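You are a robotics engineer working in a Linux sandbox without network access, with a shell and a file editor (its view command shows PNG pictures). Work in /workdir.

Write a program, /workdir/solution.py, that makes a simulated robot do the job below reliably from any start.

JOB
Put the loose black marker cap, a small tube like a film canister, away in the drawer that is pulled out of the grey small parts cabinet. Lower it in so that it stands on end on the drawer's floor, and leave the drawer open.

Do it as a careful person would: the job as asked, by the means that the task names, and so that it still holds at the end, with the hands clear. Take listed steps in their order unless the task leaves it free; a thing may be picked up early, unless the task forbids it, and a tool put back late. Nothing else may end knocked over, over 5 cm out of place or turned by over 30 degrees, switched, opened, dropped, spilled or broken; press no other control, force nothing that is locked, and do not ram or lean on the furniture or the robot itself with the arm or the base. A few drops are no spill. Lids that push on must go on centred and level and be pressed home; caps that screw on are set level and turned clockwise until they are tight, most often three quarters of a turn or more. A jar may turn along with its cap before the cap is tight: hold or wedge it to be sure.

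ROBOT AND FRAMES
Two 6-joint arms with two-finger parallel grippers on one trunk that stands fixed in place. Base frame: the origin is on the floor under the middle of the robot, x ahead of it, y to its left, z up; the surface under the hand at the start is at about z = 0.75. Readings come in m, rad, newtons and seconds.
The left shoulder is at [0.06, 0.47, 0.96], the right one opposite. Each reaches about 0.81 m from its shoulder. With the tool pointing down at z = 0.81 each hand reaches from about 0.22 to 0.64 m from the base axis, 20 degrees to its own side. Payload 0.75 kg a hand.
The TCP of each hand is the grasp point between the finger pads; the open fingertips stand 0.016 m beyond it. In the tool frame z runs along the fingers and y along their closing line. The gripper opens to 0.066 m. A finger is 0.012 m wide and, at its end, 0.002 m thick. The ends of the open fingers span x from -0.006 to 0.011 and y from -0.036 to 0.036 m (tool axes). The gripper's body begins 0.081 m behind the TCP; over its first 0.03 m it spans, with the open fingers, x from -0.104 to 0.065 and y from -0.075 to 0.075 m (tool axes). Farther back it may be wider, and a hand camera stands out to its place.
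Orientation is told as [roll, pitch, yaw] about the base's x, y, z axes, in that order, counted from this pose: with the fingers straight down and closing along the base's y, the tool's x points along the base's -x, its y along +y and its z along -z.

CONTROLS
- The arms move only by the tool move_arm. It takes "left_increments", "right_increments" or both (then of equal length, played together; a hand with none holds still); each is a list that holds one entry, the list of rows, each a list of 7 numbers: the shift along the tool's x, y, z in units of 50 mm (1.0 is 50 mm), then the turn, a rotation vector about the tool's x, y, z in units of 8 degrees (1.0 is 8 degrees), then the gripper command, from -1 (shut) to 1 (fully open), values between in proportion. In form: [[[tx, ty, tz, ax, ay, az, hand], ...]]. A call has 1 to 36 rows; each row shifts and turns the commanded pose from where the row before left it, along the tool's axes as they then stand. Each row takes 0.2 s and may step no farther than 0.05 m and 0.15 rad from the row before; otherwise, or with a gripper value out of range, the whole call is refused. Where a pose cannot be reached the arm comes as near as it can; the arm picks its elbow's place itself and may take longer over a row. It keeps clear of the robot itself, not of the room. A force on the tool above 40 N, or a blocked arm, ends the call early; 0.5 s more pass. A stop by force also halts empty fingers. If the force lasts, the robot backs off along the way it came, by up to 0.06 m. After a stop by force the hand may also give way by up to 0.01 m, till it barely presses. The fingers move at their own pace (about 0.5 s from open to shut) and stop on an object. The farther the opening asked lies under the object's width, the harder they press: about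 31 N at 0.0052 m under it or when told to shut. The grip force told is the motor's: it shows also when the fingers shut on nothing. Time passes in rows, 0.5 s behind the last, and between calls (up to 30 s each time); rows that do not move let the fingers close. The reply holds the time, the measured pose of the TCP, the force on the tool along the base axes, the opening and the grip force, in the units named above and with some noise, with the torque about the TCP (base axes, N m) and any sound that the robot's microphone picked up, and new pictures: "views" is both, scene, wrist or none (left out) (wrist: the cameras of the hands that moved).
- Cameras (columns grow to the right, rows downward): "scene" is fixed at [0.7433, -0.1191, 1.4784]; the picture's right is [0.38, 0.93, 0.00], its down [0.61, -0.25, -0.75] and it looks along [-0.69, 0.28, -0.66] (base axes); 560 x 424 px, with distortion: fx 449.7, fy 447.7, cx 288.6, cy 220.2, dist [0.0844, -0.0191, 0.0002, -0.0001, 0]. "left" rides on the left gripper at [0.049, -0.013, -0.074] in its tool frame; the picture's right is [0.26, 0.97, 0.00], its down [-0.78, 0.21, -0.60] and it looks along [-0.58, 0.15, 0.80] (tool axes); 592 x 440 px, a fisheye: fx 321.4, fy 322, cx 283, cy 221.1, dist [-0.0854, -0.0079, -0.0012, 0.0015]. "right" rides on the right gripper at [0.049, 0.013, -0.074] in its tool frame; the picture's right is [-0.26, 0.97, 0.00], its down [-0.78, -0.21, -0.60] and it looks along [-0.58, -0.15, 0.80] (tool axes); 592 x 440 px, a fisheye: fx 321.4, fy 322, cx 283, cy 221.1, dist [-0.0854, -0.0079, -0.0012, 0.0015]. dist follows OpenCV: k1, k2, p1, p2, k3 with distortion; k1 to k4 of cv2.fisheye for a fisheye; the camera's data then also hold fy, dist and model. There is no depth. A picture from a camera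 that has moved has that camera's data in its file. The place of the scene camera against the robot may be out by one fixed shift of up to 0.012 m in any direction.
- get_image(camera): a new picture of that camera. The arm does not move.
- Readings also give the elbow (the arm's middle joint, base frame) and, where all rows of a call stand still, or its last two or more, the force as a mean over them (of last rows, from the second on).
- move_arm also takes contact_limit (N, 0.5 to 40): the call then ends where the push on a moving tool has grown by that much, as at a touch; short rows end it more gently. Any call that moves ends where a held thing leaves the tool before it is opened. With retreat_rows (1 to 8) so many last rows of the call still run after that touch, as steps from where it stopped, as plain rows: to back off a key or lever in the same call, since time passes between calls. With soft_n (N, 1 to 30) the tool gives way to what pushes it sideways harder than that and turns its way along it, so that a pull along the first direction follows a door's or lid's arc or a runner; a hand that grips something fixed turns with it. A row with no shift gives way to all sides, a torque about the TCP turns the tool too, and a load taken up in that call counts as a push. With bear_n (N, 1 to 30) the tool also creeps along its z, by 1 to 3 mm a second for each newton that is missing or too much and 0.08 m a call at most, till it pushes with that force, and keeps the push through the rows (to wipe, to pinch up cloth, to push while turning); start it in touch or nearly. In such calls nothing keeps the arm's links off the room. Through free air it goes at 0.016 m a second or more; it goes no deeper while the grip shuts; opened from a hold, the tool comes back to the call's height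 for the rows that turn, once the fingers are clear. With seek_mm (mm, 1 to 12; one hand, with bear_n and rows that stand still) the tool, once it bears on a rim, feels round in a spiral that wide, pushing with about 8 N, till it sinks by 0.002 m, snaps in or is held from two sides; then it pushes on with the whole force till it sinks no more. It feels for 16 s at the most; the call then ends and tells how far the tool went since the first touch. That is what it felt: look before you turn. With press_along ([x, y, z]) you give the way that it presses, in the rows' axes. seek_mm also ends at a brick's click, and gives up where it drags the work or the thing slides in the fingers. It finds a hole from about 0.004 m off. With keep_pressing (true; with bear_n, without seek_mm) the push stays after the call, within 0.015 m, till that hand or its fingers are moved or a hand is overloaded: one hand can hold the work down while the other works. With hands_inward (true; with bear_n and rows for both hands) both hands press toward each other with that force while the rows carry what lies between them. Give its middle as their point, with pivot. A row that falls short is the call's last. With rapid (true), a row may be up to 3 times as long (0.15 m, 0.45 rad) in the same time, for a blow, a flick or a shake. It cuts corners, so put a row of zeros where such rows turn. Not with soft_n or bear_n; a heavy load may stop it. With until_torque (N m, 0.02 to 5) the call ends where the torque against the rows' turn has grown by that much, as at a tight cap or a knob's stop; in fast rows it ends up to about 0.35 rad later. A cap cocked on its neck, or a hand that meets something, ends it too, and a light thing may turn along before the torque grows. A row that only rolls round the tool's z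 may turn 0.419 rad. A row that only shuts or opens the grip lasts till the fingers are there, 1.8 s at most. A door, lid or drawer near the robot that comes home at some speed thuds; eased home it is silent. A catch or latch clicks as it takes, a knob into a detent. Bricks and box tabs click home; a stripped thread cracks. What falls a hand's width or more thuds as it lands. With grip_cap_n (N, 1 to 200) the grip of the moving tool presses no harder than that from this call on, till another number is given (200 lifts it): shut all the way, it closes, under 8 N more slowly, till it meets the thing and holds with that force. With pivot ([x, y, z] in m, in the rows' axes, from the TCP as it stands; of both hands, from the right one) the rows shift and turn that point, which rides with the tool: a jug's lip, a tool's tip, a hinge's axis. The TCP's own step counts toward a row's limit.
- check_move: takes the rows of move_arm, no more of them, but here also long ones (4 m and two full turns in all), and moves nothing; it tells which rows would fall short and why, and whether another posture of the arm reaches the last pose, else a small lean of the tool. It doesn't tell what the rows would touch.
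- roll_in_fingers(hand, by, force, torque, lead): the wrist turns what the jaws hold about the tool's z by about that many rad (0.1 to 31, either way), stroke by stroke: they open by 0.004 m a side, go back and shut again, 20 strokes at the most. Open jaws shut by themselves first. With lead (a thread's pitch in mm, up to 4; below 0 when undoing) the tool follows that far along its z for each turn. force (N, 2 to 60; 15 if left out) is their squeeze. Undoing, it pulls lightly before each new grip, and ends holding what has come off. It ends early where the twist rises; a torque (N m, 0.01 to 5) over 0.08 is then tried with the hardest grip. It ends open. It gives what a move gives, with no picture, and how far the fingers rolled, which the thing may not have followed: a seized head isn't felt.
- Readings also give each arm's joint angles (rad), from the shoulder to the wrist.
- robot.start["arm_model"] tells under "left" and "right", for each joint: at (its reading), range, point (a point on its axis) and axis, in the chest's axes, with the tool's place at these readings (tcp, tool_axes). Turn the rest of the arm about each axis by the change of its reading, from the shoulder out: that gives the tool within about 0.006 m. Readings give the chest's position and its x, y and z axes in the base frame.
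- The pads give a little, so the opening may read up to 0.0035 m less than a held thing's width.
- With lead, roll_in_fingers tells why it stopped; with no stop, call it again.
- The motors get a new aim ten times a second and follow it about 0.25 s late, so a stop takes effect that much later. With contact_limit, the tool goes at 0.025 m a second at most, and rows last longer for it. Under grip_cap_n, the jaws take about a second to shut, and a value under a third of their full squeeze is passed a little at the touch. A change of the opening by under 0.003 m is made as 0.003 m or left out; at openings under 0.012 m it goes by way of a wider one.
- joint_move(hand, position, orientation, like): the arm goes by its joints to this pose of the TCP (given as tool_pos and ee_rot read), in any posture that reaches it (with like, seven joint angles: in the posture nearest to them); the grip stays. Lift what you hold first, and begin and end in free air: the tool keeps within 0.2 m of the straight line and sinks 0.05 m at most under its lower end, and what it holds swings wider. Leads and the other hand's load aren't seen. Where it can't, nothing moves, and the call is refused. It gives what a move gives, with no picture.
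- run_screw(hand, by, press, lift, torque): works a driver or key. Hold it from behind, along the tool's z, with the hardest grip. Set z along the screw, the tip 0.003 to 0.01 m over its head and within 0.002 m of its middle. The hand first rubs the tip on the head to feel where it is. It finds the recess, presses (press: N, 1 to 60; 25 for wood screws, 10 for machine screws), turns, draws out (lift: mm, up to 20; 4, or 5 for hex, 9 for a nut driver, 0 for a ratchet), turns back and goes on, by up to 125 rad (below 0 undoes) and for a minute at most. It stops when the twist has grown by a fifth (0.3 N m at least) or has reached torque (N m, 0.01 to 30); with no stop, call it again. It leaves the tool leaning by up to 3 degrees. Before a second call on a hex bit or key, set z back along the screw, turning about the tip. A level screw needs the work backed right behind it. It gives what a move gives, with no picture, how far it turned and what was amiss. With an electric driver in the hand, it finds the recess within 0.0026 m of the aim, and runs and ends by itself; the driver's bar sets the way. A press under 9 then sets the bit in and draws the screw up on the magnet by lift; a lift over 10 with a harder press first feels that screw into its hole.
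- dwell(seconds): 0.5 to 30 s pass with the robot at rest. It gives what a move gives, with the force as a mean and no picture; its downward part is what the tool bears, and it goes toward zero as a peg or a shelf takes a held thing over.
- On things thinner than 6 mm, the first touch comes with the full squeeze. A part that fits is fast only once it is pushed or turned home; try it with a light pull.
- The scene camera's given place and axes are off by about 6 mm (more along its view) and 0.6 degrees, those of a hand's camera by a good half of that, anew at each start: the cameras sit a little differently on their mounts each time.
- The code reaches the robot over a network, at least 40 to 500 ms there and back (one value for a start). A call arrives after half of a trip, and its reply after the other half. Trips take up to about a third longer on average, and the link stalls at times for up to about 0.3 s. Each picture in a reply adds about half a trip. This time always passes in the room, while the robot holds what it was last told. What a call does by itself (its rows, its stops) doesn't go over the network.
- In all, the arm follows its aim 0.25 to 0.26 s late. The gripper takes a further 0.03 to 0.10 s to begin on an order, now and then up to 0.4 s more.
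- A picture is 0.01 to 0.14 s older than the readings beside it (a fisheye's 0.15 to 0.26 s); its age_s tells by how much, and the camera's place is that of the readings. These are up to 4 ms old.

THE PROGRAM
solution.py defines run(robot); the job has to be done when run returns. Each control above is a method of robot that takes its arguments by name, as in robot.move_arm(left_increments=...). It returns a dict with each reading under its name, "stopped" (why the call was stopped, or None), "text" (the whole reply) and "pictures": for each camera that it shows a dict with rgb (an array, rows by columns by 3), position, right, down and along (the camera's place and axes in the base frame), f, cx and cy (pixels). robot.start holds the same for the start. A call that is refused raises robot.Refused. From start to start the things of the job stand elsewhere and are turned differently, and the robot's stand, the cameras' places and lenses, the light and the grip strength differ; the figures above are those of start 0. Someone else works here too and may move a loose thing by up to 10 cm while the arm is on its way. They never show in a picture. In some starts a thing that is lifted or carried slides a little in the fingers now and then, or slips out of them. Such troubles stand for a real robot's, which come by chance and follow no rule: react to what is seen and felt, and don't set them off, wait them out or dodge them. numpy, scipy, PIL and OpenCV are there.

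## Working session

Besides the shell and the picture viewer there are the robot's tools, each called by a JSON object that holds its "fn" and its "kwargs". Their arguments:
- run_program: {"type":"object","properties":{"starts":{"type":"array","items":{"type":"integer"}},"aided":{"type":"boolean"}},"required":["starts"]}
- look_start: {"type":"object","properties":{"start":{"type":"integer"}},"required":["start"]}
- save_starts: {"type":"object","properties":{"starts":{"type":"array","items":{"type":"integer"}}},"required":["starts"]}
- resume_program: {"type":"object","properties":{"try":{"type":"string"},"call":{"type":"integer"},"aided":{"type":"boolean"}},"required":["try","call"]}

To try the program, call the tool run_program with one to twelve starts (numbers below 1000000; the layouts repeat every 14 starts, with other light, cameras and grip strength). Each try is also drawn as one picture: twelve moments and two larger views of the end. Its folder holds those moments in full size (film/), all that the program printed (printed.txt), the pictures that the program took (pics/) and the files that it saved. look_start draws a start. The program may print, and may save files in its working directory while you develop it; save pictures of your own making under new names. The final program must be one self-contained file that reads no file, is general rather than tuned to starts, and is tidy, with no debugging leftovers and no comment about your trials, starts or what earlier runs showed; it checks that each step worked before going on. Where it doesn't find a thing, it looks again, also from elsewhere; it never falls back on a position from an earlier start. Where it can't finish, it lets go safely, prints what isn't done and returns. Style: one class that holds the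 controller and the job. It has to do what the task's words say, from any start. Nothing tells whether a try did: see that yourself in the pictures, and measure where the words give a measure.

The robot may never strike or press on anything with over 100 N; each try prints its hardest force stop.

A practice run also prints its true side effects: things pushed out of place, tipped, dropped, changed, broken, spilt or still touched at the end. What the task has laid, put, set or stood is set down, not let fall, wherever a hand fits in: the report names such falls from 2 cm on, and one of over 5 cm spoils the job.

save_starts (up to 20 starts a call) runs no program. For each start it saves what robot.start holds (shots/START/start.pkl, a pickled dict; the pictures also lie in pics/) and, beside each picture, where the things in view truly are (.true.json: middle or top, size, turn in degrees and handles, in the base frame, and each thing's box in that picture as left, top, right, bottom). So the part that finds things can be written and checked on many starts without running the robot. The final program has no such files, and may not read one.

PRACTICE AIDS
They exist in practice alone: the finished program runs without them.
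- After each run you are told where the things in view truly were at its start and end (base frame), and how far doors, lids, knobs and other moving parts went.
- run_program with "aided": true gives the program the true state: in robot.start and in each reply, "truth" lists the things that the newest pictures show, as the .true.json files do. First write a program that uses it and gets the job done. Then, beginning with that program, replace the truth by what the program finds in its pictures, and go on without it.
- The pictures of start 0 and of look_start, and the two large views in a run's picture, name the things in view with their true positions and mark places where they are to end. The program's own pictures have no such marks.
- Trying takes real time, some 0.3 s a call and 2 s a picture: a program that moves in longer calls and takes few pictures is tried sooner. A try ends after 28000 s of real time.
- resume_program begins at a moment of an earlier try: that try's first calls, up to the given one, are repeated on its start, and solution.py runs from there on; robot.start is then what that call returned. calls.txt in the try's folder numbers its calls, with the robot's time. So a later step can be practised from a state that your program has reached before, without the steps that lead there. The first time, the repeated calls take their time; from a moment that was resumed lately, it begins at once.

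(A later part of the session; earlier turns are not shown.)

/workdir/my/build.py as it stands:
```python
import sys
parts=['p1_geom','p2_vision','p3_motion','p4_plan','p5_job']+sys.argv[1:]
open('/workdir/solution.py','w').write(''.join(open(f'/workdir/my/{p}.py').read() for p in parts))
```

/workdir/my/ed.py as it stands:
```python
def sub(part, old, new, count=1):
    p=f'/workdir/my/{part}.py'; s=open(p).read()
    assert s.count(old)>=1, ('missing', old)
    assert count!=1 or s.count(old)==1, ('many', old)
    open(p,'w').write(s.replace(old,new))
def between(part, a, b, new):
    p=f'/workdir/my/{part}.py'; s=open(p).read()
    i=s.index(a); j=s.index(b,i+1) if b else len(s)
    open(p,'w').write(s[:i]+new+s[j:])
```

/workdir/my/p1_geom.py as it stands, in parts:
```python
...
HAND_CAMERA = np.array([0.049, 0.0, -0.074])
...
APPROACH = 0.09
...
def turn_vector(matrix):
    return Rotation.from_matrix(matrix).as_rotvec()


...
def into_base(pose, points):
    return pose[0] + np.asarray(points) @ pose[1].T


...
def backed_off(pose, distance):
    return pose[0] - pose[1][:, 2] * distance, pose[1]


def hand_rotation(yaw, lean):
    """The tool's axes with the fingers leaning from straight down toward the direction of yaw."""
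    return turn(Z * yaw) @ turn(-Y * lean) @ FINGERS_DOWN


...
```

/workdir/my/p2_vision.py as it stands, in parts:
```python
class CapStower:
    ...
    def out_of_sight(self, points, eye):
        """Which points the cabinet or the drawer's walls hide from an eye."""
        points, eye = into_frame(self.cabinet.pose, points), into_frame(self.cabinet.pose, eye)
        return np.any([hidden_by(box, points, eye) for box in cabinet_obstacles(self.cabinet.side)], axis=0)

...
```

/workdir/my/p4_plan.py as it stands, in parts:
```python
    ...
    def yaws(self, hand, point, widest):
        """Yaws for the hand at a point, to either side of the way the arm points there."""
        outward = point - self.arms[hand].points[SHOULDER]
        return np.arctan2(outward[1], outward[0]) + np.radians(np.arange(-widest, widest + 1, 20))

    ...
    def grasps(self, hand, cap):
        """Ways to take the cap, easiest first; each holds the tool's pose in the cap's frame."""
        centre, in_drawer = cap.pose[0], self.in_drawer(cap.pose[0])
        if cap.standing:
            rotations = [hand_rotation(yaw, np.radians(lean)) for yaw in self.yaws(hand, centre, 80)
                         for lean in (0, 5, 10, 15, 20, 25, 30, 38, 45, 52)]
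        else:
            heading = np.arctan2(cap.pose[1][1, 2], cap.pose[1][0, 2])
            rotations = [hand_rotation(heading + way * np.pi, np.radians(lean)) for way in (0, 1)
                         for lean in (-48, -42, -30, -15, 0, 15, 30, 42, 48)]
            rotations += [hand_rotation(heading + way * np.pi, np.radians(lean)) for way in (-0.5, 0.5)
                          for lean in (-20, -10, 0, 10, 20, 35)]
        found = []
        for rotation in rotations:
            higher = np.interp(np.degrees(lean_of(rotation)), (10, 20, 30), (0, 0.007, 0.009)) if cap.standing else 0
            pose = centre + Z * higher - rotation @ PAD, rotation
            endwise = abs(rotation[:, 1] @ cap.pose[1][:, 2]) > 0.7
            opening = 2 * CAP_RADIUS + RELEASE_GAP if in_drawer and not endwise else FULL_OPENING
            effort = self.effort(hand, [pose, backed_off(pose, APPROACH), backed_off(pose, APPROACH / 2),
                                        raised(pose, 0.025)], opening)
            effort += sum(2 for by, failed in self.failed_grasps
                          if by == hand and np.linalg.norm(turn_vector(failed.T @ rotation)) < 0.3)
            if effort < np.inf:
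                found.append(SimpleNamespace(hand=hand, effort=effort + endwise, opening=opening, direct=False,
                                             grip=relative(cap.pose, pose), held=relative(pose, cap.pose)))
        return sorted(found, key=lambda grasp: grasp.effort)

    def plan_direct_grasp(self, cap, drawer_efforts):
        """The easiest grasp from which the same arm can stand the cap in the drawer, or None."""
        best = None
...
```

View /workdir/my/z.png

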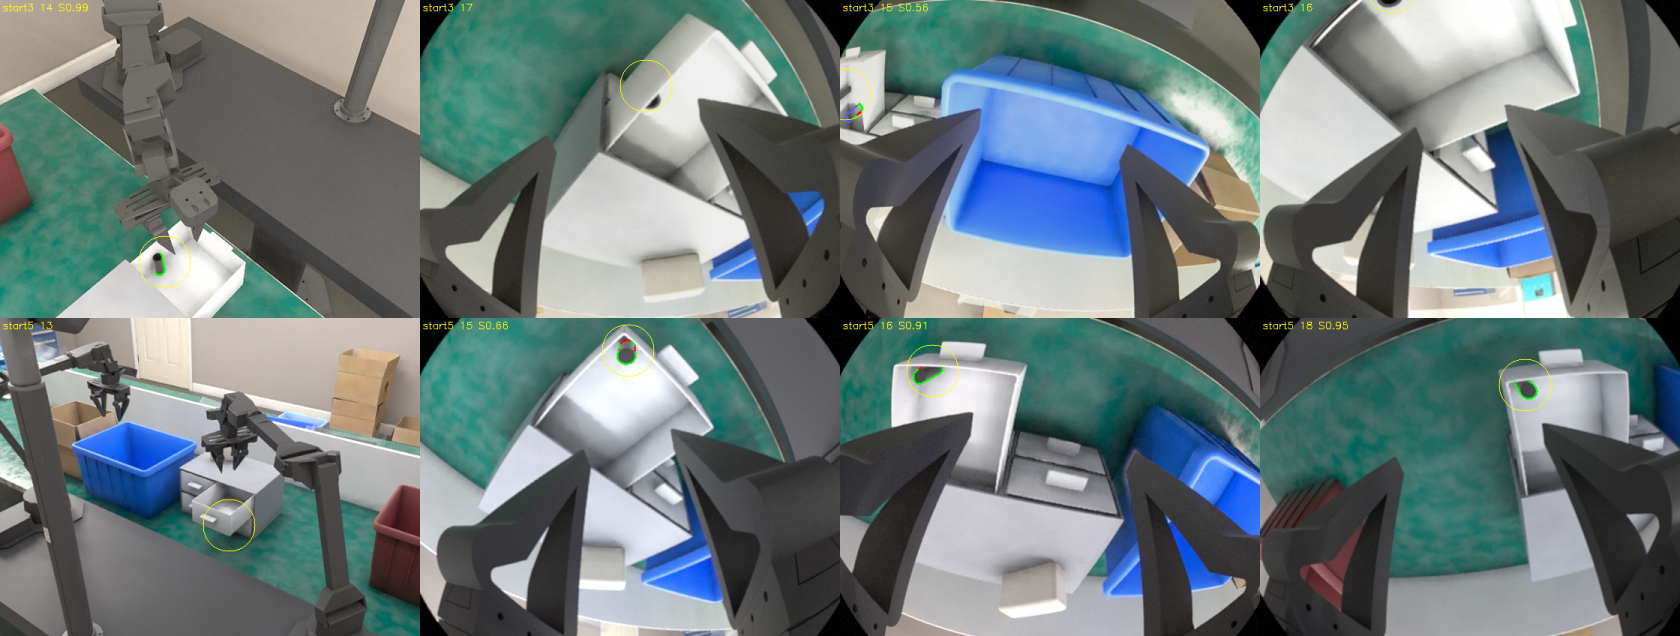

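```bash
cd /workdir; python3 - <<'E'
import sys; sys.path.insert(0,'/workdir/my')
from ed import *
sub('p4_plan','''            rotations = [hand_rotation(yaw, np.radians(lean)) for yaw in self.yaws(hand, centre, 80)
                         for lean in (0, 5, 10, 15, 20, 25, 30, 38, 45, 52)]
''','''            rotations = [hand_rotation(yaw, np.radians(lean))
                         for yaw in self.yaws(hand, centre, 160 if in_drawer else 80)
                         for lean in ((-20, -10) if in_drawer else ()) + (0, 5, 10, 15, 20, 25, 30, 38, 45, 52)]
''')
sub('p4_plan','''            effort += sum(2 for by, failed in self.failed_grasps
                          if by == hand and np.linalg.norm(turn_vector(failed.T @ rotation)) < 0.3)
            if effort < np.inf:
                found.append(SimpleNamespace(hand=hand, effort=effort + endwise, opening=opening, direct=False,
''','''            if effort < np.inf:
                blind = self.out_of_sight([centre], into_base(backed_off(pose, APPROACH), HAND_CAMERA))[0]
                failures = sum(by == hand and np.linalg.norm(turn_vector(failed.T @ rotation)) < 0.3
                               for by, failed in self.failed_grasps)
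                effort += endwise + 3 * blind + 2 * failures
                found.append(SimpleNamespace(hand=hand, effort=effort, opening=opening, direct=False,
''')
E
python3 my/build.py dev scn
```

```text
(no output)
```

{"fn": "run_program", "kwargs": {"starts": [2,3,5,7,13], "aided": true}}

```text
start 2: the program ran to its end; ended at 137 s after 76 calls; force stops 0; side effects: none; picture: runs/016_start2/film.png
truly, at the start (base frame, m): marker cap middle [0.37, -0.04, 0.773], turned 90.0 degrees; upper right parts drawer middle [0.371, 0.196, 0.865], slid to 0.13 (shut 0.0, open 0.14); white thermo-hygrometer middle [0.55, 0.335, 0.96], turned 132.0 degrees; upper left parts drawer middle [0.501, 0.344, 0.865], slid to 0.0 (shut 0.0, open 0.14); grey small parts cabinet middle [0.51, 0.27, 0.837], turned 90.0 degrees; lower right parts drawer middle [0.501, 0.196, 0.78], slid to 0.0 (shut 0.0, open 0.14); lower left parts drawer middle [0.501, 0.344, 0.78], slid to 0.0 (shut 0.0, open 0.14)
truly, at the end (base frame, m): marker cap middle [0.343, 0.196, 0.868], turned 148.0 degrees; upper right parts drawer middle [0.372, 0.196, 0.865], slid to 0.129 (shut 0.0, open 0.14); white thermo-hygrometer middle [0.55, 0.335, 0.96], turned 132.0 degrees; upper left parts drawer middle [0.501, 0.344, 0.865], slid to 0.0 (shut 0.0, open 0.14); dark red crate middle [0.52, -0.53, 0.86], turned 90.0 degrees; blue crate middle [0.42, 0.63, 0.852], turned 90.0 degrees; grey small parts cabinet middle [0.51, 0.27, 0.837], turned 90.0 degrees; lower left parts drawer middle [0.501, 0.344, 0.78], slid to 0.0 (shut 0.0, open 0.14); lower right parts drawer middle [0.501, 0.196, 0.78], slid to 0.0 (shut 0.0, open 0.14)
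truly, parts that move: upper right parts drawer slides from 0 (shut) to 140 (open) mm: 130 at the start, 129 to 130 on the way, 129 at the end; upper left parts drawer slides from 0 (shut) to 140 (open) mm: 0 at the start, 0 to 0 on the way, 0 at the end; lower right parts drawer slides from 0 (shut) to 140 (open) mm: 0 at the start, 0 to 0 on the way, 0 at the end; lower left parts drawer slides from 0 (shut) to 140 (open) mm: 0 at the start, 0 to 0 on the way, 0 at the end
! DROP left [342.5 194.7 981.0]
A step failed: the cap is not in the fingers
The cap stands in the open drawer.

start 3: the program ran to its end; ended at 1149 s after 626 calls; force stops 0; side effects: none; picture: runs/016_start3/film.png
truly, at the start (base frame, m): marker cap middle [0.42, -0.202, 0.773], turned 90.0 degrees; upper right parts drawer middle [0.421, 0.034, 0.865], slid to 0.13 (shut 0.0, open 0.14); white thermo-hygrometer middle [0.6, 0.173, 0.96], turned 132.0 degrees; upper left parts drawer middle [0.551, 0.182, 0.865], slid to 0.0 (shut 0.0, open 0.14); grey small parts cabinet middle [0.56, 0.108, 0.837], turned 90.0 degrees; lower left parts drawer middle [0.551, 0.182, 0.78], slid to 0.0 (shut 0.0, open 0.14)
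truly, at the end (base frame, m): marker cap middle [0.431, -0.008, 0.868], turned -65.0 degrees; upper right parts drawer middle [0.421, 0.034, 0.865], slid to 0.13 (shut 0.0, open 0.14); blue crate middle [0.47, 0.468, 0.852], turned 90.0 degrees; dark red crate middle [0.57, -0.53, 0.86], turned 90.0 degrees; white thermo-hygrometer middle [0.6, 0.173, 0.96], turned 132.0 degrees; upper left parts drawer middle [0.551, 0.182, 0.865], slid to 0.0 (shut 0.0, open 0.14)
truly, parts that move: upper right parts drawer slides from 0 (shut) to 140 (open) mm: 130 at the start, 130 to 130 on the way, 130 at the end; upper left parts drawer slides from 0 (shut) to 140 (open) mm: 0 at the start, 0 to 0 on the way, 0 at the end; lower left parts drawer slides from 0 (shut) to 140 (open) mm: 0 at the start, 0 to 0 on the way, 0 at the end; lower right parts drawer slides from 0 (shut) to 140 (open) mm: 0 at the start, 0 to 0 on the way, 0 at the end
! TOPPLE right [394.1 38.2 981.8] 216
A step failed: the cap is not in the fingers
A step failed: the cap was not found
A step failed: the cap was not found
A step failed: the cap was not found
A step failed: the cap was not found
A step failed: the cap was not found
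A step failed: the cap was not found
A step failed: the cap was not found
A step failed: the cap was not found
Not done: the cap does not stand in the drawer.

start 5: the program ran to its end; ended at 201 s after 84 calls; force stops 0; side effects: marker/cap was dropped, not set down; picture: runs/016_start5/film.png
truly, at the start (base frame, m): marker cap middle [0.37, -0.233, 0.773], turned 90.0 degrees; upper right parts drawer middle [0.371, 0.003, 0.865], slid to 0.13 (shut 0.0, open 0.14); white thermo-hygrometer middle [0.55, 0.142, 0.96], turned 132.0 degrees; upper left parts drawer middle [0.501, 0.151, 0.865], slid to 0.0 (shut 0.0, open 0.14); grey small parts cabinet middle [0.51, 0.077, 0.837], turned 90.0 degrees; lower right parts drawer middle [0.501, 0.003, 0.78], slid to 0.0 (shut 0.0, open 0.14); lower left parts drawer middle [0.501, 0.151, 0.78], slid to 0.0 (shut 0.0, open 0.14); dark red crate middle [0.52, -0.58, 0.86], turned 90.0 degrees
truly, at the end (base frame, m): marker cap middle [0.298, -0.04, 0.868], turned 113.0 degrees; upper right parts drawer middle [0.371, 0.003, 0.865], slid to 0.13 (shut 0.0, open 0.14); blue crate middle [0.42, 0.437, 0.852], turned 90.0 degrees; dark red crate middle [0.52, -0.58, 0.86], turned 90.0 degrees; white thermo-hygrometer middle [0.55, 0.142, 0.96], turned 132.0 degrees; upper left parts drawer middle [0.501, 0.151, 0.865], slid to 0.0 (shut 0.0, open 0.14)
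truly, parts that move: upper right parts drawer slides from 0 (shut) to 140 (open) mm: 130 at the start, 130 to 130 on the way, 130 at the end; upper left parts drawer slides from 0 (shut) to 140 (open) mm: 0 at the start, 0 to 0 on the way, 0 at the end; lower right parts drawer slides from 0 (shut) to 140 (open) mm: 0 at the start, 0 to 0 on the way, 0 at the end; lower left parts drawer slides from 0 (shut) to 140 (open) mm: 0 at the start, 0 to 0 on the way, 0 at the end
! DROP right [300.4 -40.6 1060.7]
A step failed: the cap is not in the fingers
A step failed: no hand can take the cap where it is
A step failed: no hand can take the cap where it is
A step failed: no hand can take the cap where it is
A step failed: no hand can take the cap where it is
A step failed: no hand can take the cap where it is
A step failed: no hand can take the cap where it is
A step failed: no hand can take the cap where it is
A step failed: no hand can take the cap where it is
Not done: the cap does not stand in the drawer.

start 7: the program ran to its end; ended at 196 s after 106 calls; force stops 0; side effects: none; picture: runs/016_start7/film.png
truly, at the start (base frame, m): marker cap middle [0.417, -0.11, 0.773], turned 90.0 degrees; upper right parts drawer middle [0.418, 0.126, 0.865], slid to 0.13 (shut 0.0, open 0.14); white thermo-hygrometer middle [0.597, 0.265, 0.96], turned 132.0 degrees; upper left parts drawer middle [0.548, 0.274, 0.865], slid to 0.0 (shut 0.0, open 0.14); grey small parts cabinet middle [0.557, 0.2, 0.837], turned 90.0 degrees
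truly, at the end (base frame, m): marker cap middle [0.389, 0.126, 0.868], turned 153.0 degrees; upper right parts drawer middle [0.419, 0.126, 0.865], slid to 0.1297 (shut 0.0, open 0.14); blue crate middle [0.467, 0.56, 0.852], turned 90.0 degrees; white thermo-hygrometer middle [0.597, 0.265, 0.96], turned 132.0 degrees; dark red crate middle [0.52, -0.53, 0.86], turned 90.0 degrees; upper left parts drawer middle [0.548, 0.274, 0.865], slid to 0.0 (shut 0.0, open 0.14); lower left parts drawer middle [0.548, 0.274, 0.78], slid to 0.0 (shut 0.0, open 0.14); grey small parts cabinet middle [0.557, 0.2, 0.837], turned 90.0 degrees
truly, parts that move: upper right parts drawer slides from 0 (shut) to 140 (open) mm: 130 at the start, 129.7 to 130.1 on the way, 129.7 at the end; upper left parts drawer slides from 0 (shut) to 140 (open) mm: 0 at the start, 0 to 0 on the way, 0 at the end; lower left parts drawer slides from 0 (shut) to 140 (open) mm: 0 at the start, 0 to 0 on the way, 0 at the end; lower right parts drawer slides from 0 (shut) to 140 (open) mm: 0 at the start, 0 to 0 on the way, 0 at the end
! DROP left [393.9 124.5 971.3]
A step failed: the cap is not in the fingers
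The cap stands in the open drawer.

start 13: the program ran to its end; ended at 473 s after 205 calls; force stops 0; side effects: none; picture: runs/016_start13/film.png
truly, at the start (base frame, m): marker cap middle [0.39, -0.11, 0.773], turned 90.0 degrees; upper right parts drawer middle [0.391, 0.126, 0.865], slid to 0.13 (shut 0.0, open 0.14); white thermo-hygrometer middle [0.57, 0.265, 0.96], turned 132.0 degrees; upper left parts drawer middle [0.521, 0.274, 0.865], slid to 0.0 (shut 0.0, open 0.14); grey small parts cabinet middle [0.53, 0.2, 0.837], turned 90.0 degrees; lower right parts drawer middle [0.521, 0.126, 0.78], slid to 0.0 (shut 0.0, open 0.14); lower left parts drawer middle [0.521, 0.274, 0.78], slid to 0.0 (shut 0.0, open 0.14)
truly, at the end (base frame, m): marker cap middle [0.364, 0.127, 0.868], turned -125.0 degrees; upper right parts drawer middle [0.392, 0.126, 0.865], slid to 0.1296 (shut 0.0, open 0.14); white thermo-hygrometer middle [0.57, 0.265, 0.96], turned 132.0 degrees; blue crate middle [0.44, 0.56, 0.852], turned 90.0 degrees; upper left parts drawer middle [0.521, 0.274, 0.865], slid to 0.0 (shut 0.0, open 0.14); dark red crate middle [0.57, -0.53, 0.86], turned 90.0 degrees; grey small parts cabinet middle [0.53, 0.2, 0.837], turned 90.0 degrees; lower left parts drawer middle [0.521, 0.274, 0.78], slid to 0.0 (shut 0.0, open 0.14)
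truly, parts that move: upper right parts drawer slides from 0 (shut) to 140 (open) mm: 130 at the start, 128.3 to 130 on the way, 129.6 at the end; upper left parts drawer slides from 0 (shut) to 140 (open) mm: 0 at the start, 0 to 0 on the way, 0 at the end; lower right parts drawer slides from 0 (shut) to 140 (open) mm: 0 at the start, 0 to 0 on the way, 0 at the end; lower left parts drawer slides from 0 (shut) to 140 (open) mm: 0 at the start, 0 to 0 on the way, 0 at the end
! TOPPLE left [363.5 125.2 977.3] 273
A step failed: the cap is not in the fingers
A step failed: the cap is not where it was expected
The cap stands in the open drawer.
```

```bash
cd /workdir && ls my && wc -l my/p*.py && cat my/build.py
```

```text
boxfit.py
build.py
cam.py
core.py
dev.py
ed.py
fitdims.py
fric.py
kin.py
m0.png
m12.png
m16.png
m4.png
m8.png
montage.py
p1_geom.py
p2_vision.py
p3_motion.py
p4_plan.py
p5_job.py
replay.py
scn.py
summ.sh
t_cab.py
t_caps.py
t_cmp.py
t_fing.py
t_h.py
t_held.py
t_held2.py
t_held3.py
t_l.py
t_m.py
t_moved.py
t_plan.py
t_room.py
t_spots.py
t_top.py
t_tw.py
t_x.py
track.py
tri.py
truths.py
z.png
  270 my/p1_geom.py
  329 my/p2_vision.py
  156 my/p3_motion.py
  247 my/p4_plan.py
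  298 my/p5_job.py
 1300 total
import sys
parts=['p1_geom','p2_vision','p3_motion','p4_plan','p5_job']+sys.argv[1:]
open('/workdir/solution.py','w').write(''.join(open(f'/workdir/my/{p}.py').read() for p in parts))
```

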